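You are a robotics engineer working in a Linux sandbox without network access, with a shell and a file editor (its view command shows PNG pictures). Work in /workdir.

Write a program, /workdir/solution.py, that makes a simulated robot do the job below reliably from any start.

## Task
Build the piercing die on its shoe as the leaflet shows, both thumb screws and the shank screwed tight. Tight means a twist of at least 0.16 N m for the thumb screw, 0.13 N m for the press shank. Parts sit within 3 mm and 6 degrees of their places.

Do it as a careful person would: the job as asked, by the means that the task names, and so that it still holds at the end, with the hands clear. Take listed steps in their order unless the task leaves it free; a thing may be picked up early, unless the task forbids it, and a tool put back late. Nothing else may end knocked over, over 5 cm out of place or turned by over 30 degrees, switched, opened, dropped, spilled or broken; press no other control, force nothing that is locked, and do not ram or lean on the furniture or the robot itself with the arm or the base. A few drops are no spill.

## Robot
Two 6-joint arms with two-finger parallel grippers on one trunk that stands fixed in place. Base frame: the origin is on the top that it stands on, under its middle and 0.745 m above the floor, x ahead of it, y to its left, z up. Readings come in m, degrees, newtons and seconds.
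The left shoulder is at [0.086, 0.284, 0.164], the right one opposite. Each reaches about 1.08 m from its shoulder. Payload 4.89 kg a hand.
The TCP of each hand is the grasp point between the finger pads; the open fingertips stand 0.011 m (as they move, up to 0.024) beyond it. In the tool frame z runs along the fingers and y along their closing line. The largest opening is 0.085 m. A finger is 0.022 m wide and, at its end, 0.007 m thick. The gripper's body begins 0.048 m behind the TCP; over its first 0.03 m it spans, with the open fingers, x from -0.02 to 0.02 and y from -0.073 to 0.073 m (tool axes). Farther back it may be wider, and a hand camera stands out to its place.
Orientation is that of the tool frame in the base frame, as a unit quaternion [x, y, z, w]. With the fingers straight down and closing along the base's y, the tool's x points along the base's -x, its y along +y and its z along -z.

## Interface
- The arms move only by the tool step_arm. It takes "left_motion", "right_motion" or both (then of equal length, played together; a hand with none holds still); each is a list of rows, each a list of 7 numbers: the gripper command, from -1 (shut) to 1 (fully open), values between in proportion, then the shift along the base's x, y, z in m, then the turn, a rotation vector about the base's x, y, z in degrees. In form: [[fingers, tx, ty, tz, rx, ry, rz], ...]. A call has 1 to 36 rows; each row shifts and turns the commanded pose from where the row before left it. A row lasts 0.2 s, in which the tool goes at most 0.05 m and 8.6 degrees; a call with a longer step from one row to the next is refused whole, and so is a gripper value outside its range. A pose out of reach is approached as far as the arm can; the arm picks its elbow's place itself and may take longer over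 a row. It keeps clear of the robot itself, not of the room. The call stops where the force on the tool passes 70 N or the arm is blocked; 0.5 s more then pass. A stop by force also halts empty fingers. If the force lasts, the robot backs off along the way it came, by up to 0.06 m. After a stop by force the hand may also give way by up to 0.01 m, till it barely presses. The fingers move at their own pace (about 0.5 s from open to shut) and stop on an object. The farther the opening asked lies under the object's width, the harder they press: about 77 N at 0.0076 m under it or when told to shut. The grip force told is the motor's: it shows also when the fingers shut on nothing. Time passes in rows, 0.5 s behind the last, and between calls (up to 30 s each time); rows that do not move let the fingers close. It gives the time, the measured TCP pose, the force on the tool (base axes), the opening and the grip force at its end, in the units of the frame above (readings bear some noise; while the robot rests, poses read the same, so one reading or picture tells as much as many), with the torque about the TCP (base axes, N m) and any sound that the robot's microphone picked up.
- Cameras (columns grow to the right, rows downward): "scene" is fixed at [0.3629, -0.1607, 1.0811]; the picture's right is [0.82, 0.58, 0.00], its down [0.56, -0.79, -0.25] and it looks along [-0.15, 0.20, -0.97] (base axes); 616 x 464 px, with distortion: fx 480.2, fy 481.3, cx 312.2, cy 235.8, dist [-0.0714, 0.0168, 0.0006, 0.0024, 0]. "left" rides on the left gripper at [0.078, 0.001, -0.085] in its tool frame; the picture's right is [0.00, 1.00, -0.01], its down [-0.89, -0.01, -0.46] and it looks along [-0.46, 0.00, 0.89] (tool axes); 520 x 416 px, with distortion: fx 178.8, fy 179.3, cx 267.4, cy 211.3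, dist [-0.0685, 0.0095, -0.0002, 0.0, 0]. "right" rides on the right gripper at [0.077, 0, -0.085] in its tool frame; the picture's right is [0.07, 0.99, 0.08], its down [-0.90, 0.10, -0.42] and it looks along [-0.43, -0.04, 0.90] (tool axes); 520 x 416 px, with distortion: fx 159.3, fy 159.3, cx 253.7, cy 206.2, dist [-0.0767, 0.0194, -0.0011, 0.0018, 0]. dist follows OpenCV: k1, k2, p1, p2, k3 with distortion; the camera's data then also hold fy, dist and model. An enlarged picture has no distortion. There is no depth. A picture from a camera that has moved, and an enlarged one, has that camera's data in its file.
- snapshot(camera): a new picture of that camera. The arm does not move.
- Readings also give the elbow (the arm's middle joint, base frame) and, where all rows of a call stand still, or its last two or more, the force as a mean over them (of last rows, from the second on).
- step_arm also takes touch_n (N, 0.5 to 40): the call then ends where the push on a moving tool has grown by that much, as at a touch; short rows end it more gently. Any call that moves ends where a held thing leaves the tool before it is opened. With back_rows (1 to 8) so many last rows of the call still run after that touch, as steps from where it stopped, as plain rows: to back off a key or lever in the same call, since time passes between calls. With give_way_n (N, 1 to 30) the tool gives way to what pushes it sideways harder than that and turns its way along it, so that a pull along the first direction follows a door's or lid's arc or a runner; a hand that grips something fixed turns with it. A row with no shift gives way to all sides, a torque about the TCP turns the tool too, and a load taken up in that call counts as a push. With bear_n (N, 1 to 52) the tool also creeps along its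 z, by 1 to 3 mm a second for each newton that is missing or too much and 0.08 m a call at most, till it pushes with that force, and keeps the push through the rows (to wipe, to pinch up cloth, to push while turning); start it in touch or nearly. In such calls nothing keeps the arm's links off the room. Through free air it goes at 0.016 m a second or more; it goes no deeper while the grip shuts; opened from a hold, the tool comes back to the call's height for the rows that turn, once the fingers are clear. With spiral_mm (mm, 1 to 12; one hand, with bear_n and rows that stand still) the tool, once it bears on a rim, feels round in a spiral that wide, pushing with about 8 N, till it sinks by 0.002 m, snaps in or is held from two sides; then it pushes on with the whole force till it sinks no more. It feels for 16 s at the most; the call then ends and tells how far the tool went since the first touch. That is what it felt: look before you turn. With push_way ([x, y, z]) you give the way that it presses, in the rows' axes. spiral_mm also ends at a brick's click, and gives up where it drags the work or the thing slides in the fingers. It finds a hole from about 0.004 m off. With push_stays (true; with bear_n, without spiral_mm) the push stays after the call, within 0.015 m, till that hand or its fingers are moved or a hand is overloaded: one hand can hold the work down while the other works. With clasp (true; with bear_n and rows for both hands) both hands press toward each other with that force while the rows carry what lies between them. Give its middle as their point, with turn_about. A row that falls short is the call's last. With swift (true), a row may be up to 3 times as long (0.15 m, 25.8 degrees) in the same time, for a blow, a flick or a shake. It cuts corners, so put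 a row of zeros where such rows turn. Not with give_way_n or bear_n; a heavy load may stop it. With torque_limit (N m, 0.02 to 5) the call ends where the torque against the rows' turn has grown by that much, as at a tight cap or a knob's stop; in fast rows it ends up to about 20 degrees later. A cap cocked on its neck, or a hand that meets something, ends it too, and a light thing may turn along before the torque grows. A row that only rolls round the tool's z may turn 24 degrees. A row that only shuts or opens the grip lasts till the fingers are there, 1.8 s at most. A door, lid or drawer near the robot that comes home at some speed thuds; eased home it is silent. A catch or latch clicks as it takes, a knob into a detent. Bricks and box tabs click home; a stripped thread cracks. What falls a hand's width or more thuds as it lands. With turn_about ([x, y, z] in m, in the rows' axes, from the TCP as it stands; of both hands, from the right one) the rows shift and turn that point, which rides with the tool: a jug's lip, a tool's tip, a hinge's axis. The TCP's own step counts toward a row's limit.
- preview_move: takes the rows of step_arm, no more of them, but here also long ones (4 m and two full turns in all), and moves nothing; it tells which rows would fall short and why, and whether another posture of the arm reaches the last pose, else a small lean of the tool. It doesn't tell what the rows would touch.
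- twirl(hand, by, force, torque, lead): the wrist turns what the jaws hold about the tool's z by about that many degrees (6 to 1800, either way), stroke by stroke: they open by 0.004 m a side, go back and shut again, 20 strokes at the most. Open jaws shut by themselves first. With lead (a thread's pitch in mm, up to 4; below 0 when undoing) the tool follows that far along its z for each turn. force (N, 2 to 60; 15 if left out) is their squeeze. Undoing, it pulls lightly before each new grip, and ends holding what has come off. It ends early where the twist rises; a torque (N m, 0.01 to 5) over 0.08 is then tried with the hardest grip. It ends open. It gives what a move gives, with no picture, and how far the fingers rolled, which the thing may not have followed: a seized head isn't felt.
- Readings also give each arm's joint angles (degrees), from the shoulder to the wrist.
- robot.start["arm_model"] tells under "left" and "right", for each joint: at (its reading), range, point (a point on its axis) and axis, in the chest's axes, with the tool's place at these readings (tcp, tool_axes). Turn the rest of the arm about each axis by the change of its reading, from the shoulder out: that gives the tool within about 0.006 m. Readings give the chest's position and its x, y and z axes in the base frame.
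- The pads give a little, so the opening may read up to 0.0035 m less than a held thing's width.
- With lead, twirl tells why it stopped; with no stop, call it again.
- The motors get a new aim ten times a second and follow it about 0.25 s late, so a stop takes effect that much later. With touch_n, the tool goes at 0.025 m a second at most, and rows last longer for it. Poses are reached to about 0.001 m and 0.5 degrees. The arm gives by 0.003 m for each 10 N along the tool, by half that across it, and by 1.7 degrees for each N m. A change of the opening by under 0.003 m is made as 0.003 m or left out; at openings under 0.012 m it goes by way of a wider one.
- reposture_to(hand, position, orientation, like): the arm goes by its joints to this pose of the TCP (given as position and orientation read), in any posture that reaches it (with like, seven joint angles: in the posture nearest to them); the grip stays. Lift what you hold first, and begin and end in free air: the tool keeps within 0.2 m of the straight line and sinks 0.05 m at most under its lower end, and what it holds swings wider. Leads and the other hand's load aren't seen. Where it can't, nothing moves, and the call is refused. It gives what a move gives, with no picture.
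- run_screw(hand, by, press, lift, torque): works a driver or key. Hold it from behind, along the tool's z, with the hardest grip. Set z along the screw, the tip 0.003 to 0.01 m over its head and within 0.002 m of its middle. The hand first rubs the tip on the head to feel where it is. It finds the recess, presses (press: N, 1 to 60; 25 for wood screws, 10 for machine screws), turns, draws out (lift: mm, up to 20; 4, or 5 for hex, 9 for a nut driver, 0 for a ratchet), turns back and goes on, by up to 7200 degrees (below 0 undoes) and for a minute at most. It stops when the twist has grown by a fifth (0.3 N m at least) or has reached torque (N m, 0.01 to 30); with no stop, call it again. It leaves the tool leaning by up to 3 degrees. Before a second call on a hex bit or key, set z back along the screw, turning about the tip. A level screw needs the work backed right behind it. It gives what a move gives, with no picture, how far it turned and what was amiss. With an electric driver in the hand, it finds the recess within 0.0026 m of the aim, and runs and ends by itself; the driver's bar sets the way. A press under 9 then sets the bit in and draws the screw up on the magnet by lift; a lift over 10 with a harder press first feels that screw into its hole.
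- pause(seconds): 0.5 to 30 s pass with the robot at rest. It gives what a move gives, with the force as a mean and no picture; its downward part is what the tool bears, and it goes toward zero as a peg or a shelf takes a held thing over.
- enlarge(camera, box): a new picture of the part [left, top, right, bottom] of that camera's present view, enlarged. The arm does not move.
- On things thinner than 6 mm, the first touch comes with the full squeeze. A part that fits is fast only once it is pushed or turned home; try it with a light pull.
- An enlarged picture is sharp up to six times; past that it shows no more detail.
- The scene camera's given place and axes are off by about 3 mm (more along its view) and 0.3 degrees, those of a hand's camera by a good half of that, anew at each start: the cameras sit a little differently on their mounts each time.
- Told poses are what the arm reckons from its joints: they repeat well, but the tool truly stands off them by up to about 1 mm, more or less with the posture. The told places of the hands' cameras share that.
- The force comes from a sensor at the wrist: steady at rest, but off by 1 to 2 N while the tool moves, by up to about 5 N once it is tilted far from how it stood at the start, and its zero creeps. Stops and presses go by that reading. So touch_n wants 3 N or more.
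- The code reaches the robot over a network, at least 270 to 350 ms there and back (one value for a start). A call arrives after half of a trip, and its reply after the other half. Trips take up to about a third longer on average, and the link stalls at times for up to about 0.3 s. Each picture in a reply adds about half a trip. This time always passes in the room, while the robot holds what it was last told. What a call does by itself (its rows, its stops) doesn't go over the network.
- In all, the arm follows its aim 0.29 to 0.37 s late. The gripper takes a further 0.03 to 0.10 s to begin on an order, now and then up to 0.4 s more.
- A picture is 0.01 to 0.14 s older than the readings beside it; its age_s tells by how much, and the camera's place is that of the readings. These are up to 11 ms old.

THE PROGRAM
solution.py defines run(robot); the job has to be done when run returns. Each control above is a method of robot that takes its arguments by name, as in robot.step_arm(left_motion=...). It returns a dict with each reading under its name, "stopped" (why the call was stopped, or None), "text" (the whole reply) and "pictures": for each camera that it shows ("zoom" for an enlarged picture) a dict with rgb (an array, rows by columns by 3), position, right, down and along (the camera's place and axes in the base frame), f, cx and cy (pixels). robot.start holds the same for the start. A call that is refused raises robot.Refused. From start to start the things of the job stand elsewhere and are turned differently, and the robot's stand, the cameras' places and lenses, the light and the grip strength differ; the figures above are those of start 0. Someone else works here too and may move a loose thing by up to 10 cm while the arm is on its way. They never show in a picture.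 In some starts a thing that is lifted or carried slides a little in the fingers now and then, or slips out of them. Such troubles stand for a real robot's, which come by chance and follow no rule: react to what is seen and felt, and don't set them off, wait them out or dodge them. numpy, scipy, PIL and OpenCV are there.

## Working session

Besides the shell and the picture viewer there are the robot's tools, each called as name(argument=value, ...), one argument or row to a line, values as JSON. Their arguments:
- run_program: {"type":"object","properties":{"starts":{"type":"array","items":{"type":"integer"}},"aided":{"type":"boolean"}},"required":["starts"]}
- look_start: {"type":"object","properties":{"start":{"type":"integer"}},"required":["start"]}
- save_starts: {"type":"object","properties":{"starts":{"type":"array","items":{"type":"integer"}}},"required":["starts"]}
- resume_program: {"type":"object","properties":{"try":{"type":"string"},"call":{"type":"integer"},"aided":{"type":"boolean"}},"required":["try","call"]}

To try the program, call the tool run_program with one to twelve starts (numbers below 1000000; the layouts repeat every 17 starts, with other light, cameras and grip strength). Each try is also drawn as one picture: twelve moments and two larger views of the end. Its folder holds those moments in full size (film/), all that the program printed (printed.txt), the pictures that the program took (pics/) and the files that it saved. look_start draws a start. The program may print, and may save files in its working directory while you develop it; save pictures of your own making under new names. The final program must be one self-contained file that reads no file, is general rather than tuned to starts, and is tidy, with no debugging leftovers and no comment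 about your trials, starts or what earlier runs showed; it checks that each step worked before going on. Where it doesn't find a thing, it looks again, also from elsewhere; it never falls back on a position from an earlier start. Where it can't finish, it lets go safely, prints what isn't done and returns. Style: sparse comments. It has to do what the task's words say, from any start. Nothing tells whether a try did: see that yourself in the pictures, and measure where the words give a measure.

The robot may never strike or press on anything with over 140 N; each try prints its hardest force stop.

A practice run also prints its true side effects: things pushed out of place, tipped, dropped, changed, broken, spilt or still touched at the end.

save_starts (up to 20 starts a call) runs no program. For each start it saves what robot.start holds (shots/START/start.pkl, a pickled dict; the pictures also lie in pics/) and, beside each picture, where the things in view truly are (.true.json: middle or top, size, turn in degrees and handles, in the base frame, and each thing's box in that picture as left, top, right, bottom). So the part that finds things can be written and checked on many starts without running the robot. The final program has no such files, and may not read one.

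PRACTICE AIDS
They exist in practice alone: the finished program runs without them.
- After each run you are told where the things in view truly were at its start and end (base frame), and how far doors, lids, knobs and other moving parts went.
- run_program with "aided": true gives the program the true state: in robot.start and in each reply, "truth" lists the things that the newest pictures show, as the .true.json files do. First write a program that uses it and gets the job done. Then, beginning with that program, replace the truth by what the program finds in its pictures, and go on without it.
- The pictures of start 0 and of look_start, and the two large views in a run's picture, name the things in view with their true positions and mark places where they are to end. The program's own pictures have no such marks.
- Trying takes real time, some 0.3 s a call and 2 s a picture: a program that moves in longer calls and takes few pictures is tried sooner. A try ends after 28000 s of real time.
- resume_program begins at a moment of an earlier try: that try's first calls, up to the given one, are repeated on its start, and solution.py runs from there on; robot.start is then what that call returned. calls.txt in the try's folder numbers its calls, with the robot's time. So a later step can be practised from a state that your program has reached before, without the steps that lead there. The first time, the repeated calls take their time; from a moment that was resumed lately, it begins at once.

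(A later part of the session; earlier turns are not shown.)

```bash
cd /workdir && sed -n 330,720p dev/src/f_job.py
```

```text
    def drag_out(self, thing):
        """Draws a part into the open, with the shut fingertips on top of it."""
        mover, kind, mm = self.mover, thing.kind, self.bench.mm
        skin, points = self.bench.skin(thing), np.vstack([mover.obstacles(), mover.fixtures()])
        walls = KDTree(points[points[:, 2] > skin[:, 2].min() + 0.012, :2])
        sideways = 0.3 if thing.lying else 1  # a lying part would roll
        ways = circle(0, 0, 0.04, count=24)[:, :3] * [1, sideways, 0] @ turn(thing.yaw).T
        way = max(ways, key=lambda way: sum(np.minimum(walls.query((skin + share * way)[:, :2])[0], 0.04).mean()
                                            for share in (0.3, 1)))
        options = []
        for arm, x in product(mover.arms, {0, -0.4 * kind.length, 0.4 * kind.length}):
            xy = thing.at(np.array([x, 0, -grip_depth(kind)]) * mm)[:2]
            z = skin[np.linalg.norm(skin[:, :2] - xy, axis=1) < 0.018, 2].max() + tip_reach(0)
            for pose in (np.r_[xy, z, yaw, 0] for yaw in mover.yaws(arm, xy)[0][::2]):
                options.append((min(side_gap(pose + np.r_[shift, 0, 0], 0, points)
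                                    for shift in (0 * way, way, 0.03 * UP)), arm, pose))
        for gap, arm, pose in sorted(options, key=lambda option: -option[0]):
            if gap > 0 and mover.try_visit(arm, 0.0, raised(pose, 0.025), pose, pose + np.r_[way, 0, 0]):
                arm.slide(-0.035, 0.002, touch_n=6)
                arm.bear(20 if kind.length else 8)
                arm.play([arm.row(way / 12)] * 12, bear_n=20 if kind.length else 8)
                arm.back_off(pose[2] + 0.03)
                return

    def look_at(self, arm, thing, margin=0.012):
        kind, mm = thing.kind, self.bench.mm
        if kind.length:
            return arm.look(thing.at(corners(kind) * mm + np.sign(corners(kind)) * margin))
        ends = [thing.top, thing.at(-UP * kind.height * mm * thing.lying)]
        return arm.look(np.vstack([around(end, kind.width * mm / 2 + margin) for end in ends]))

    def close_on(self, arm, thing, pose):
        """Goes down on the thing and grips it; where that fails, lets go and rises."""
        hover, opening = arm.position[2], arm.asked
        thing, width = self.as_gripped(thing, pose)
        arm.settle(raised(pose, thing.kind.grip * self.bench.mm + 0.008))
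        if arm.slide(pose[2] - arm.position[2], 0.003, touch_n=6):
            if arm.position[2] > pose[2] + 0.004:
                arm.back_off(hover)
                return False
            arm.slide(0.0015 if thing.fallen else 0.0025)
        if not arm.grip(width):
            arm.jaws(opening)
            arm.back_off(hover)
            return False
        up, top = thing.axes[:, 2] @ arm.axes, arm.tool.local(thing.top)
        if abs(up[1]) > 0.7:
            up, side = unit(up * [0, 1, 0]), UP
        else:
            up, side, top = unit(up * [1, 0, 1]), (0, 1, 0), top * [1, 0, 1]
        arm.held, self.taken = Thing(thing.kind, top, np.column_stack([np.cross(side, up), side, up])), thing
        return True

    def pick(self, kind):
        """Takes up a part of this kind so that it can be held upright; returns the arm that holds it."""
        bench, laid = self.bench, None
        for _ in range(10):
            thing, arm, pose = self.hover_over(self.restock(kind))
            view = self.look_at(arm, thing, 0.035)
            found = bench.find_again(view, thing)
            if found and not thing.fallen and bench.notice(view, found.top[:2], 0.05):
                continue
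            self.lost_at = thing.top[:2]
            upside_down = found and found.tilt < 45 and bench.is_upside_down(view, found)
            if upside_down and thing is laid:  # it has room there to be turned over, by way of its end
                bench.loose[bench.loose.index(thing)] = bench.flipped(found)
            elif found and self.close_on(arm, found, np.r_[found.at(thing.local(pose[:3])),
                                                           pose[3] + wrap(found.yaw - thing.yaw), pose[4]]):
                bench.loose.remove(thing)
                arm.slide(0.035, 0.006)
                if is_handy(arm.held) and not upside_down:
                    return arm
                laid = self.set_down(arm)
            else:
                bench.doubt(thing)
                self.failed_grips += [pose] * bool(found)
                if not thing.fallen:
                    self.look_over(arm, thing.top[:2], [])
        raise Trouble(f"no {kind.name} could be picked up")

    # ---- placing

    def seat_for(self, arm, seat):
        shoe = self.shoe_for[arm]
        place = self.deck.at(np.array([seat.x, seat.y, seat.top]) * self.bench.mm)
        return Thing(seat.kind, shoe.at(place), shoe.axes @ self.deck.axes)

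    def holding_pose(self, held, top, yaw):
        pose = np.r_[top, yaw, hold_angle(held.axes[:, 2])]
        pose[:3] -= tool_axes(pose) @ held.top
        return pose

    def go_above(self, arm, target, pose_at, opening, rise, toll=lambda yaw: 0):
        """Goes `rise` above the pose at the target whose yaw leaves the hand most room; returns that yaw."""
        mover, options = self.mover, []
        yaws, centre = mover.yaws(arm, target.top[:2], target.yaw if target.kind.length else None)
        points, fixtures = mover.obstacles(), mover.fixtures()
        points = points[np.linalg.norm(points[:, :2] - target.top[:2], axis=1) > 0.01]
        for yaw in yaws:
            pose = pose_at(yaw)
            gap, room = (side_gap(pose, opening, p) for p in (points, fixtures))
            if mover.arm_is_clear(arm, pose) and (abs(pose[4]) < 25 or min(gap, room) > 0):
                options.append((6 * ramp(gap, 0.015, -0.005) ** 2 + 6 * ramp(room, 0.03, -0.01) ** 2
                                + abs(yaw - centre) / 300 + abs(yaw - arm.pose[3]) / 600 + toll(yaw), yaw))
        for _, yaw in sorted(options):
            if mover.try_travel(arm, raised(pose_at(yaw), rise), pose_at(yaw)):
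                return yaw
        raise Trouble(f"the {arm.name} arm does not get to the {target.kind.name}'s place")

    def set_down(self, arm):
        """Puts a fallen part on a free spot of the bench for a better grip; an overturned one comes to lie on its side."""
        bench, held, points = self.bench, arm.held, self.mover.obstacles()
        spots = bench.shoe.at([(x, y, 0) for x in np.arange(-0.16, 0.17, 0.02) for y in (-0.11, -0.13, -0.15)])[:, :2]
        span = np.linspace(-0.4, 0.4, 5)[:, None] * held.kind.length * bench.mm * bench.shoe.axes[:2, 0]
        xy = max(spots, key=lambda spot: cdist(spot + span, points[:, :2]).min())
        hold, opening = hold_angle(held.axes[:, 2]), min(arm.opening + 0.01, WIDEST)
        pitch = max(hold - np.copysign(90, hold) * self.taken.overturned, -50 if held.kind.length else -25)

        def laid(yaw):
            axes = tool_axes([0, 0, 0, yaw, pitch])
            thing = Thing(held.kind, axes @ held.top, axes @ held.axes, fallen=True)
            shift = np.r_[xy - bench.middle(thing)[:2], bench.level - bench.skin(thing)[:, 2].min()]
            return np.r_[shift, yaw, pitch], squared(replace(thing, top=thing.top + shift))

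        def toll(yaw):
            thing = laid(yaw)[1]
            return min((grasp[0] for grasp in self.grasps(thing)), default=30) / 3 if thing.lying else 0

        target = Thing(held.kind, np.r_[xy, bench.level], bench.shoe.axes)
        pose, thing = laid(self.go_above(arm, target, lambda yaw: laid(yaw)[0], opening, 0.04, toll))
        arm.slide(-0.045, 0.002, touch_n=5)
        arm.slide(0.001)
        arm.jaws(opening)
        arm.back_off(pose[2] + 0.06)
        self.lost_at = xy
        bench.loose += filter(None, [thing if thing.kind.length else self.look_closely(thing)])
        return thing

    def check_grip(self, arm, doubt):
        skin = arm.tool.at(self.bench.skin(arm.held))
        view = arm.look(skin + 0.014 * unit(skin - skin.mean(0)))
        if arm.held.kind in (PUNCH, SCREW):
            arm.held = self.bench.find_askew(view, arm.tool, arm.held)
        arm.held = self.bench.find_held(view, arm.tool, arm.held, doubt)

    def stand_off(self, held, seat, target):
        """How far above its place a held part is let go."""
        fingertips = lowest(self.holding_pose(held, target.top, 0), hand_boxes(seat.kind.width * self.bench.mm)[:1])
        return max((seat.rest + seat.drop) * self.bench.mm, self.bench.floor(target.top[:2]) + 0.0015 - fingertips)

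    def insert(self, arm, seat, target):
        """Feels the held part into its seat and lets go; returns how far above its place it was then."""
        kind, mm = seat.kind, self.bench.mm
        entry, rest, release = seat.entry * mm, self.stand_off(arm.held, seat, target), kind.width * mm + 0.008
        yaw = self.go_above(arm, target, lambda y: self.holding_pose(arm.held, target.top + UP * rest, y), release, entry + 0.028)
        for doubt in (0.07, 0.03, -1):
            self.check_grip(arm, doubt)
            home, rest = self.holding_pose(arm.held, target.top, yaw), self.stand_off(arm.held, seat, target)
            beyond = 0.005 * (rest < seat.rest * mm + 0.001)
            askew = tool_axes(home) @ arm.held.axes[:, 2] * [1, 1, 0] * kind.height * mm
            arm.settle(raised(home, entry + 0.007) + np.r_[askew, 0, 0], arm.held.at(-UP * kind.height * mm))
            if np.linalg.norm(askew) > 0.0007 and not arm.slide(-0.012, 0.002, touch_n=7):  # the tip is in; the head follows
                arm.play([arm.row(-askew / 3)] * 3)
            for spiral in (0, 0, 3, 6):
                arm.slide(home[2] + rest - beyond - arm.position[2], 0.002, touch_n=7)
                if arm.position[2] - home[2] > rest + 0.0012:
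                    arm.bear(12, **({"spiral_mm": spiral} if spiral else {}))
                left = arm.position[2] - home[2]
                if left < rest + 0.0012 or (spiral and left < max(rest + 0.002, min(entry - 0.005, 0.005))):
                    arm.jaws(release)
                    arm.back_off(target.top[2] + rest + 0.049 + (entry - kind.grip * mm) * (kind in (RING, SPRING, STRIPPER)))
                    return left
            arm.back_off(home[2] + entry + 0.028)
        raise Trouble(f"the {kind.name} does not go into its place")

    def touch_top(self, arm, target, force=0):
        """Sets the shut fingertips on a built-in part, pressing it if it stands high; returns how high it stands."""
        def pose_at(yaw):
            return np.r_[target.top + UP * tip_reach(0), yaw, 0]

        arm.asked = 0.0
        pose = pose_at(self.go_above(arm, target, pose_at, 0.0, 0.03))
        arm.settle(raised(pose, 0.022))
        arm.slide(-0.028, 0.0015, touch_n=5)
        for push in range(15, force + 18, 6):  # a sudden hard push would wedge it
            if force and arm.position[2] - pose[2] > 0.0005:
                arm.bear(min(push, force), give=0.0005)
        height = arm.position[2] - pose[2]
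        arm.back_off(pose[2] + 0.03)
        return height

    def view_deck(self):
        """Measures how the uppermost plate lies, since the pillars have play; returns whether it was seen."""
        bench, arm = self.bench, self.mover.working
        shoe = self.shoe_for[arm]
        plate = self.seat_for(arm, TOP_PLATE_SEAT if TOP_PLATE_SEAT in self.fitted else PUNCH_PLATE_SEAT)
        height = max(t.top[2] for t in bench.built) + 0.04
        for yaw in shoe.yaw - 90 + arm.side * np.array([0, 40]):
            if self.mover.try_visit(arm, WIDEST, np.r_[plate.top[:2] + 0.07 * turn(yaw)[:2, 0], height, yaw, 0]):
                found = bench.find_built(self.look_at(arm, plate), plate)
                if found:
                    self.deck = Thing(plate.kind, shoe.local(found.top) * [1, 1, 0], shoe.axes.T @ found.axes)
                    return True
        return False

    def fit_part(self, seat):
        """Builds a part in and makes sure that it sits; one that stands high counts as loose again."""
        bench, kind = self.bench, seat.kind
        stock = self.restock(kind)
        if PUNCH_PLATE_SEAT in self.fitted:
            self.view_deck()
        arm, left = self.mover.working, seat.entry * bench.mm
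        target = self.seat_for(arm, seat)
        fell_in = [t for t in stock if t.fallen and t.tilt < 6 and (np.abs(t.top - target.top) < (0.003, 0.003, left)).all()]
        if fell_in:
            bench.loose.remove(fell_in[0])
        else:
            arm = self.pick(kind)
            target = self.seat_for(arm, seat)
            left = self.insert(arm, seat, target)
        bench.loose.append(target)
        threaded = kind in (RING, SPRING) or kind.twist
        if not threaded and not (left < 0.0015 and kind is not BUTTON
                                 and bench.find_near([self.look_at(arm, target)], target, 0.0025)):
            height = self.touch_top(arm, target, kind.push)
            if abs(height) > 0.002:
                target.top[2] += height
                raise Trouble(f"the {kind.name} does not sit in its place")
        bench.loose.remove(target)
        bench.built.append(target)
        self.fitted[seat] = target

    # ---- screwing

    def turn_in(self, seat, degrees):
        """Turns a set-in part by about so much, or till it is tight; returns whether it is."""
        kind, mover, mm = seat.kind, self.mover, self.bench.mm
        if seat not in self.fitted:
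            self.fit_part(seat)
        self.view_deck()
        arm = mover.working
        target, opening = self.seat_for(arm, seat), kind.width * mm + 0.009
        rise = self.touch_top(arm, target)
        if not -0.003 < rise < seat.rest * mm + 0.006:
            self.bench.built.remove(self.fitted.pop(seat))
            self.bench.loose.append(Thing(kind, target.top + UP * rise))
            raise Trouble(f"the {kind.name} does not stand in its thread")
        yaws = mover.yaws(arm, target.top[:2])[0]
        clear = yaws[[hand_gap(self.grip_pose(target, yaw), opening, mover.fixtures()) > 0.025 for yaw in yaws]]
        sweep = max(np.split(clear, np.flatnonzero(np.diff(clear) > 15) + 1), key=len)[-25:][::np.sign(degrees)]
        home, stroke, stops = self.grip_pose(target, sweep[-1]), float(sweep[-1] - sweep[0]), 0
        margins = np.linspace(0.14, 0.02, int(degrees / stroke) + 1)  # ever less, since weak pads slip before a high twist
        arm.asked = opening
        mover.travel(arm, raised(home, rise + kind.grip * mm + 0.02))
        arm.settle(raised(home, rise + kind.grip * mm + 0.008))
        if not arm.slide(home[2] + rise - arm.position[2], 0.004, touch_n=6):
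            for torque in (kind.twist + margins + 0.5 * (degrees < 0)).tolist():
                reply = arm.call("twirl", hand=arm.name, by=stroke, force=15, torque=torque, lead=float(np.copysign(1.5, stroke)))
                stops = stops + 1 if "torque asked" in reply["text"] else 0
                if stops == 2:
                    break
                rise = np.clip(arm.position[2] - home[2], 0, rise + 0.002 * (degrees < 0))
                arm.settle(raised(home, rise))
        arm.jaws(opening)
        arm.back_off(home[2] + rise + kind.grip * mm + 0.025)
        return stops == 2

    def tighten(self, seat):
        """Screws a part down; one that jams above the plate is undone for another try."""
        if not self.turn_in(seat, 4200):
            raise Trouble(f"the {seat.kind.name} does not get tight")
        arm = self.mover.working
        if abs(self.touch_top(arm, self.seat_for(arm, seat))) > 0.002:
            self.turn_in(seat, -900)
            raise Trouble(f"the {seat.kind.name} jams in its thread")
        self.tight.add(seat)

    def centre_deck(self):
        """Sets the finished stack upright within the play of its pillars."""
        arm, mm = self.mover.working, self.bench.mm
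        ends = np.array([(-PILLAR_X, 0, 0), (PILLAR_X, 0, 0)]) * mm
        for _ in range(4):
            if not self.view_deck() or np.linalg.norm(self.deck.at(ends) - ends, axis=1).max() < 0.0013:
                break
            plate, shoe = self.seat_for(arm, TOP_PLATE_SEAT), self.shoe_for[arm]
            opening = arm.asked = TOP_PLATE.width * mm + 0.012
            yaw = self.go_above(arm, plate, lambda y: self.grip_pose(plate, y), opening, 0.075)
            height = arm.position[2]
            if self.close_on(arm, plate, self.grip_pose(plate, yaw)):
                goal = self.holding_pose(arm.held, shoe.top, yaw + wrap(shoe.yaw - plate.yaw))
                arm.held = None
                arm.play(arm.rows([np.r_[goal[:2], arm.position[2], goal[3], 0]]) + [arm.row()])
                arm.jaws(opening)
                arm.back_off(height)

    # ---- the whole

    def clear_up(self):
        """Puts a held part back where it was taken, and lifts the open hand clear."""
        arm = self.mover.working
        with suppress(Trouble):
            if arm.held and self.taken.fallen:
                self.set_down(arm)
            elif arm.held:
                self.insert(arm, Seat(self.taken.kind, 0, 0, 0, entry=15), self.taken)
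                self.bench.loose.append(self.taken)
        if arm.held:
            arm.slide(self.bench.level - arm.position[2], 0.004, touch_n=7)
        if arm not in self.mover.folded:
            arm.jaws(min(arm.opening + 0.008, WIDEST))
            arm.back_off(0.2)

    def persist(self, step, *arguments):
        for tries_left in range(7, -1, -1):
            try:
                return step(*arguments)
            except (Trouble, self.robot.Refused) as trouble:
                if isinstance(trouble, Slipped):
                    self.lost_at = self.mover.working.position[:2]
                self.clear_up()
                if not tries_left:
                    raise
                print(f"Trying again: {trouble}.")

    def build(self):
        self.persist(self.take_stock)
        for seats in LEAFLET:
            for seat in seats:
                self.persist(self.fit_part, seat)
            if seats[0].kind.twist:
                for seat in seats[1:]:  # every thread is started before the first clamps the plate
                    self.persist(self.turn_in, seat, 600)
                for seat in seats:
                    self.persist(self.tighten, seat)
        self.persist(self.centre_deck)

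    def undone(self):
        seats = [s for seats in LEAFLET for s in seats if s not in (self.tight if s.kind.twist else self.fitted)]
        return ", ".join(f"{count} x {name}" for name, count in Counter(s.kind.name for s in seats).items())


def run(robot):
    job = Job(robot)
    try:
        job.build()
    except Exception as trouble:
        print(f"Stopped: {trouble}. Not done: {job.undone() or 'centring the stack'}.")
    else:
        print("The die is built and screwed tight.")
    with suppress(Trouble, robot.Refused):
        job.clear_up()
        job.mover.fold(job.mover.working)
```

run_program(
  starts=[216,217,218,219,220,221,222,223,224,225,226,227],
)

```text
start 216: the simulator could not run this start; take another

start 217: the simulator could not run this start; take another

start 218: the simulator could not run this start; take another

start 219: the simulator could not run this start; take another

start 220: the simulator could not run this start; take another

start 221: the simulator could not run this start; take another

start 222: the simulator could not run this start; take another

start 223: the simulator could not run this start; take another

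start 224: the simulator could not run this start; take another

start 225: the simulator could not run this start; take another

start 226: the simulator could not run this start; take another

start 227: the simulator could not run this start; take another
```

```bash
cd /workdir; ls -dt runs/* | head -5; df -h /workdir /tmp | head; du -sh runs 2>/dev/null; free -m | head -3
```

```text
runs/033_start223
runs/033_start221
runs/033_start225
runs/033_start227
runs/033_start222
Filesystem      Size  Used Avail Use% Mounted on
/dev/vda        252G  5.8G   76G   8% /
/dev/vda        252G  5.8G   76G   8% /
4.1G	runs
               total        used        free      shared  buff/cache   available
Mem:            3983         383        3589          13         262        3600
Swap:              0           0           0
```

look_start(
  start=228,
)

```text
time_s: 0.0
left_position: [0.492, 0.3656, 0.2681]
left_orientation: [0.0, 1.0, 0.0, 0.0]
left_force: [0.0, 0.0, 0.0]
left_ft_torque: [0.0, 0.0, 0.0]
left_opening: 0.0852
left_finger_force: 0.1
left_joint angles: [-10.8, -9.6, 0.0, 110.3, 100.8, 90.0, -10.8]
left_elbow: [-0.0081, 0.4, 0.583]
right_position: [0.4741, -0.0202, 0.2809]
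right_orientation: [0.0, 1.0, 0.0, 0.0]
right_force: [0.0, 0.0, 0.0]
right_ft_torque: [0.0, 0.0, 0.0]
right_opening: 0.0852
right_finger_force: 0.1
right_joint angles: [30.5, 9.8, 0.0, 88.9, 98.8, 90.0, 30.5]
right_elbow: [0.119, -0.3771, 0.5829]
chest position: [-0.0001, -0.0001, 0.1639]
chest axes: [[1.0, 0.0, 0.0], [0.0, 1.0, 0.0], [0.0, 0.0, 1.0]]
pictures: runs/034_start228/pics/000_scene.png, runs/034_start228/pics/000_right.png, runs/034_start228/pics/000_left.png
```

```bash
cd /workdir && for d in runs/033_start216 runs/033_start223; do echo $d; ls -la $d | head; ls $d/pics 2>/dev/null | wc -l; tail -3 $d/calls.txt 2>/dev/null; cat $d/printed.txt 2>/dev/null | head; done
```

```text
runs/033_start216
total 152
drwxr-xr-x   4 agent agent  4096 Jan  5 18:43 .
drwxr-xr-x 149 agent agent  4096 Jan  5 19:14 ..
drwxr-xr-x   2 agent agent 36864 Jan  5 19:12 .link
drwxr-xr-x   2 agent agent  4096 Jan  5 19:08 pics
-rw-r--r--   1 agent agent    61 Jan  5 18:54 printed.txt
-rw-r--r--   1 agent agent 96858 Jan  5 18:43 solution.py
166
Trying again: the piercing punch slipped out of the fingers.
runs/033_start223
total 148
drwxr-xr-x   4 agent agent  4096 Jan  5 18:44 .
drwxr-xr-x 149 agent agent  4096 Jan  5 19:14 ..
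drwxr-xr-x   2 agent agent 36864 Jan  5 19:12 .link
drwxr-xr-x   2 agent agent  4096 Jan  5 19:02 pics
-rw-r--r--   1 agent agent     0 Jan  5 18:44 printed.txt
-rw-r--r--   1 agent agent 96858 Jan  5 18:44 solution.py
144
```

run_program(
  starts=[229,230,231,232,233,234],
)

```text
start 229: the program ran to its end; ended at 1945 s after 810 calls; force stops 0; side effects: none; picture: runs/035_start229/film.png
truly, at the start (base frame, m): guide pillar middle [0.241, -0.289, 0.05], turned 128.0 degrees; die button middle [0.309, -0.023, 0.006], turned 112.0 degrees; spacer ring middle [0.26, 0.08, 0.003], turned 66.0 degrees; die spring middle [0.09, 0.182, 0.012], turned 127.0 degrees; piercing punch middle [0.221, 0.246, 0.029], turned 99.0 degrees; guide pillar middle [0.238, -0.233, 0.05], turned -25.0 degrees; die button middle [0.305, -0.087, 0.006], turned 109.0 degrees; spacer ring middle [0.214, 0.137, 0.003], turned 81.0 degrees; die spring middle [0.015, 0.252, 0.012], turned 105.0 degrees; piercing punch middle [0.268, 0.247, 0.029], turned -92.0 degrees; gauge pin middle [0.235, -0.177, 0.014], turned -6.0 degrees; gauge pin middle [0.285, -0.231, 0.014], turned -142.0 degrees; gauge pin middle [0.281, -0.175, 0.014], turned -75.0 degrees; stripper plate middle [0.063, -0.256, 0.019], turned -46.0 degrees; punch plate middle [0.123, -0.195, 0.02], turned -43.0 degrees; top plate middle [-0.07, 0.239, 0.001], turned 49.0 degrees
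truly, at the end (base frame, m): guide pillar middle [0.128, 0.08, 0.05], turned 129.0 degrees; die button middle [0.136, -0.007, 0.024], turned 116.0 degrees; spacer ring middle [0.139, -0.046, 0.033], turned 51.0 degrees; die spring middle [0.128, 0.081, 0.066], turned 127.0 degrees; piercing punch middle [0.132, 0.04, 0.073], turned 106.0 degrees; guide pillar middle [0.139, -0.046, 0.05], turned -29.0 degrees; die button middle [0.131, 0.04, 0.024], turned 106.0 degrees; die spring middle [0.139, -0.046, 0.066], turned 80.0 degrees; piercing punch middle [0.136, -0.006, 0.073], turned -141.0 degrees; gauge pin middle [0.098, 0.013, 0.026], turned -100.0 degrees; gauge pin middle [0.173, -0.02, 0.026], turned -118.0 degrees; gauge pin middle [0.165, 0.06, 0.026], turned -111.0 degrees; stripper plate middle [0.134, 0.018, 0.045], turned -85.0 degrees; punch plate middle [0.134, 0.017, 0.089], turned -85.0 degrees; top plate middle [0.134, 0.016, 0.1], turned -85.0 degrees; thumb screw middle [0.138, -0.026, 0.107], turned -161.0 degrees
Trying again: the gauge pin slipped out of the fingers.
The die is built and screwed tight.

start 230: the program ran to its end; ended at 1625 s after 692 calls; force stops 0; side effects: none; picture: runs/035_start230/film.png
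truly, at the start (base frame, m): guide pillar middle [0.214, -0.4, 0.053], turned -8.0 degrees; die button middle [0.344, 0.006, 0.009], turned 64.0 degrees; spacer ring middle [0.29, -0.04, 0.006], turned 107.0 degrees; die spring middle [0.142, 0.128, 0.015], turned 47.0 degrees; piercing punch middle [0.305, 0.195, 0.032], turned -72.0 degrees; guide pillar middle [0.216, -0.344, 0.053], turned 136.0 degrees; die button middle [0.349, 0.049, 0.009], turned 119.0 degrees; spacer ring middle [0.349, -0.075, 0.006], turned 85.0 degrees; die spring middle [0.194, 0.267, 0.015], turned 108.0 degrees; piercing punch middle [0.351, 0.195, 0.032], turned -161.0 degrees; gauge pin middle [0.219, -0.289, 0.017], turned -33.0 degrees; gauge pin middle [0.263, -0.346, 0.017], turned 141.0 degrees; gauge pin middle [0.265, -0.291, 0.017], turned 157.0 degrees; stripper plate middle [0.059, -0.227, 0.02], turned 103.0 degrees; punch plate middle [0.135, -0.173, 0.021], turned -45.0 degrees; top plate middle [0.102, 0.241, 0.004], turned 89.0 degrees
truly, at the end (base frame, m): guide pillar middle [0.201, 0.043, 0.053], turned 101.0 degrees; guide pillar middle [0.2, -0.083, 0.053], turned -168.0 degrees; gauge pin middle [0.235, 0.02, 0.029], turned 46.0 degrees; gauge pin middle [0.235, -0.059, 0.029], turned -129.0 degrees; gauge pin middle [0.165, -0.02, 0.029], turned 171.0 degrees; stripper plate middle [0.2, -0.02, 0.047], turned 89.0 degrees; punch plate middle [0.201, -0.02, 0.091], turned -90.0 degrees; top plate middle [0.201, -0.02, 0.102], turned 90.0 degrees; thumb screw middle [0.201, -0.063, 0.109], turned -78.0 degrees; thumb screw middle [0.201, 0.022, 0.109], turned 126.0 degrees; press shank middle [0.201, -0.02, 0.124], turned 64.0 degrees
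The die is built and screwed tight.

start 231: the program ran to its end; ended at 1713 s after 691 calls; force stops 0; side effects: none; picture: runs/035_start231/film.png
truly, at the start (base frame, m): guide pillar middle [0.243, -0.262, 0.054], turned 163.0 degrees; die button middle [0.293, 0.204, 0.009], turned 81.0 degrees; spacer ring middle [0.243, 0.157, 0.007], turned 63.0 degrees; die spring middle [0.051, 0.16, 0.016], turned 64.0 degrees; piercing punch middle [0.249, 0.336, 0.033], turned -109.0 degrees; guide pillar middle [0.231, -0.208, 0.054], turned 128.0 degrees; die button middle [0.302, 0.118, 0.009], turned 75.0 degrees; spacer ring middle [0.256, 0.064, 0.007], turned 85.0 degrees; die spring middle [0.241, 0.249, 0.016], turned 60.0 degrees; piercing punch middle [0.293, 0.351, 0.033], turned 19.0 degrees; gauge pin middle [0.22, -0.154, 0.018], turned -106.0 degrees; gauge pin middle [0.277, -0.199, 0.018], turned 83.0 degrees; gauge pin middle [0.265, -0.144, 0.018], turned 68.0 degrees; stripper plate middle [0.053, -0.204, 0.021], turned 107.0 degrees; punch plate middle [0.114, -0.186, 0.022], turned 109.0 degrees; top plate middle [0.057, 0.27, 0.005], turned 142.0 degrees
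truly, at the end (base frame, m): guide pillar middle [0.15, 0.053, 0.054], turned 173.0 degrees; die button middle [0.144, 0.139, 0.028], turned 92.0 degrees; die spring middle [0.141, 0.179, 0.07], turned 4.0 degrees; piercing punch middle [0.144, 0.14, 0.077], turned -97.0 degrees; guide pillar middle [0.141, 0.179, 0.054], turned 150.0 degrees; die button middle [0.147, 0.093, 0.028], turned 87.0 degrees; die spring middle [0.149, 0.053, 0.07], turned 15.0 degrees; piercing punch middle [0.148, 0.094, 0.077], turned 16.0 degrees; gauge pin middle [0.178, 0.158, 0.03], turned 26.0 degrees; gauge pin middle [0.183, 0.079, 0.03], turned -146.0 degrees; gauge pin middle [0.11, 0.114, 0.03], turned 48.0 degrees; stripper plate middle [0.145, 0.117, 0.048], turned 94.0 degrees; punch plate middle [0.146, 0.117, 0.092], turned 94.0 degrees; top plate middle [0.146, 0.116, 0.103], turned -86.0 degrees; thumb screw middle [0.143, 0.159, 0.11], turned 28.0 degrees; thumb screw middle [0.149, 0.074, 0.11], turned 173.0 degrees
The die is built and screwed tight.

start 232: the program ran to its end; ended at 1723 s after 718 calls; force stops 0; side effects: none; picture: runs/035_start232/film.png
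truly, at the start (base frame, m): guide pillar middle [0.206, -0.287, 0.058], turned -138.0 degrees; die button middle [0.324, -0.057, 0.011], turned 90.0 degrees; spacer ring middle [0.279, -0.018, 0.009], turned 93.0 degrees; die spring middle [0.18, 0.17, 0.018], turned 106.0 degrees; piercing punch middle [0.245, 0.196, 0.035], turned 149.0 degrees; guide pillar middle [0.195, -0.23, 0.058], turned 157.0 degrees; die button middle [0.072, 0.298, 0.011], turned 145.0 degrees; spacer ring middle [0.33, 0.145, 0.009], turned 88.0 degrees; die spring middle [0.332, -0.001, 0.018], turned 98.0 degrees; piercing punch middle [0.291, 0.211, 0.035], turned 161.0 degrees; gauge pin middle [0.184, -0.174, 0.02], turned 178.0 degrees; gauge pin middle [0.242, -0.221, 0.02], turned -34.0 degrees; gauge pin middle [0.231, -0.164, 0.02], turned 68.0 degrees; stripper plate middle [0.024, -0.156, 0.025], turned -77.0 degrees; punch plate middle [0.097, -0.143, 0.026], turned 102.0 degrees; top plate middle [0.043, 0.217, 0.007], turned 90.0 degrees
truly, at the end (base frame, m): guide pillar middle [0.155, 0.087, 0.058], turned -117.0 degrees; die spring middle [0.155, 0.088, 0.074], turned 30.0 degrees; guide pillar middle [0.168, -0.043, 0.058], turned 153.0 degrees; spacer ring middle [0.168, -0.043, 0.039], turned 21.0 degrees; die spring middle [0.168, -0.043, 0.074], turned 80.0 degrees; gauge pin middle [0.193, 0.068, 0.033], turned -104.0 degrees; gauge pin middle [0.202, -0.015, 0.033], turned 43.0 degrees; gauge pin middle [0.125, 0.018, 0.033], turned -128.0 degrees; stripper plate middle [0.161, 0.022, 0.052], turned -85.0 degrees; punch plate middle [0.162, 0.022, 0.097], turned 96.0 degrees; top plate middle [0.162, 0.022, 0.109], turned 96.0 degrees; thumb screw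 middle [0.167, -0.022, 0.116], turned 115.0 degrees; thumb screw middle [0.157, 0.066, 0.116], turned 123.0 degrees; press shank middle [0.162, 0.022, 0.132], turned 16.0 degrees
The die is built and screwed tight.

start 233: the program ran to its end; ended at 1717 s after 758 calls; force stops 0; side effects: none; picture: runs/035_start233/film.png
truly, at the start (base frame, m): guide pillar middle [0.26, -0.288, 0.052], turned 155.0 degrees; die button middle [0.311, -0.079, 0.007], turned 90.0 degrees; spacer ring middle [0.206, 0.258, 0.004], turned 106.0 degrees; die spring middle [0.083, 0.188, 0.013], turned 98.0 degrees; piercing punch middle [0.3, 0.188, 0.03], turned 15.0 degrees; guide pillar middle [0.269, -0.232, 0.052], turned -173.0 degrees; die button middle [0.258, 0.087, 0.007], turned 59.0 degrees; spacer ring middle [0.303, 0.012, 0.004], turned 90.0 degrees; die spring middle [0.344, -0.038, 0.013], turned 100.0 degrees; piercing punch middle [0.347, 0.18, 0.03], turned -11.0 degrees; gauge pin middle [0.278, -0.177, 0.015], turned 1.0 degrees; gauge pin middle [0.316, -0.24, 0.015], turned -134.0 degrees; gauge pin middle [0.325, -0.184, 0.015], turned 151.0 degrees; stripper plate middle [0.104, -0.218, 0.019], turned -99.0 degrees; punch plate middle [0.022, -0.223, 0.02], turned -112.0 degrees; top plate middle [0.021, 0.173, 0.002], turned 85.0 degrees
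truly, at the end (base frame, m): guide pillar middle [0.161, -0.069, 0.052], turned 161.0 degrees; die button middle [0.172, 0.018, 0.025], turned 124.0 degrees; die spring middle [0.177, 0.058, 0.068], turned 60.0 degrees; piercing punch middle [0.167, -0.029, 0.075], turned -18.0 degrees; guide pillar middle [0.177, 0.058, 0.052], turned -154.0 degrees; spacer ring middle [0.161, -0.069, 0.034], turned 21.0 degrees; die spring middle [0.161, -0.069, 0.068], turned 82.0 degrees; piercing punch middle [0.172, 0.018, 0.075], turned -40.0 degrees; gauge pin middle [0.133, -0.001, 0.027], turned -108.0 degrees; gauge pin middle [0.2, -0.05, 0.027], turned -44.0 degrees; gauge pin middle [0.209, 0.031, 0.027], turned 165.0 degrees; stripper plate middle [0.169, -0.006, 0.046], turned -97.0 degrees; punch plate middle [0.169, -0.006, 0.09], turned -97.0 degrees; top plate middle [0.169, -0.006, 0.102], turned 83.0 degrees; thumb screw middle [0.174, 0.037, 0.109], turned 64.0 degrees; thumb screw middle [0.164, -0.049, 0.109], turned -131.0 degrees
Trying again: the gauge pin slipped out of the fingers.
The die is built and screwed tight.

start 234: the program ran to its end; ended at 1809 s after 771 calls; force stops 0; side effects: none; picture: runs/035_start234/film.png
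truly, at the start (base frame, m): guide pillar middle [0.21, -0.227, 0.051], turned 163.0 degrees; die button middle [0.309, 0.083, 0.006], turned 94.0 degrees; spacer ring middle [0.258, -0.03, 0.004], turned 107.0 degrees; die spring middle [0.05, 0.109, 0.013], turned 93.0 degrees; piercing punch middle [0.203, 0.245, 0.03], turned 134.0 degrees; guide pillar middle [0.207, -0.171, 0.051], turned -19.0 degrees; die button middle [0.258, 0.095, 0.006], turned 101.0 degrees; spacer ring middle [0.307, 0.004, 0.004], turned 59.0 degrees; die spring middle [0.006, 0.162, 0.013], turned 97.0 degrees; piercing punch middle [0.25, 0.247, 0.03], turned -119.0 degrees; gauge pin middle [0.204, -0.115, 0.015], turned 151.0 degrees; gauge pin middle [0.254, -0.168, 0.015], turned -177.0 degrees; gauge pin middle [0.251, -0.112, 0.015], turned -109.0 degrees; stripper plate middle [0.022, -0.201, 0.019], turned -99.0 degrees; punch plate middle [-0.062, -0.177, 0.02], turned -89.0 degrees; top plate middle [0.007, 0.265, 0.002], turned 75.0 degrees
truly, at the end (base frame, m): guide pillar middle [0.14, -0.047, 0.051], turned 170.0 degrees; die spring middle [0.137, 0.081, 0.067], turned -163.0 degrees; guide pillar middle [0.137, 0.081, 0.051], turned -10.0 degrees; die spring middle [0.14, -0.047, 0.067], turned 106.0 degrees; gauge pin middle [0.103, 0.016, 0.027], turned 58.0 degrees; gauge pin middle [0.175, -0.022, 0.027], turned -86.0 degrees; gauge pin middle [0.173, 0.058, 0.027], turned -144.0 degrees; stripper plate middle [0.138, 0.017, 0.046], turned -89.0 degrees; punch plate middle [0.138, 0.016, 0.09], turned -89.0 degrees; top plate middle [0.138, 0.017, 0.101], turned 92.0 degrees; thumb screw middle [0.139, -0.027, 0.108], turned 1.0 degrees; thumb screw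 middle [0.137, 0.059, 0.108], turned -172.0 degrees; press shank middle [0.138, 0.017, 0.123], turned 59.0 degrees
The die is built and screwed tight.
```

```bash
cd /workdir; cmp solution.py dev/solution_v033.py && echo same; for s in 229 230 231 232 233 234; do echo $s $(grep -c twirl runs/035_start$s/calls.txt); done; tail -3 runs/035_start229/calls.txt
```

```text
same
229 34
230 23
231 23
232 28
233 23
234 36
808 1937.5 s preview_move
809 1940.3 s step_arm
810 1944.5 s step_arm
```

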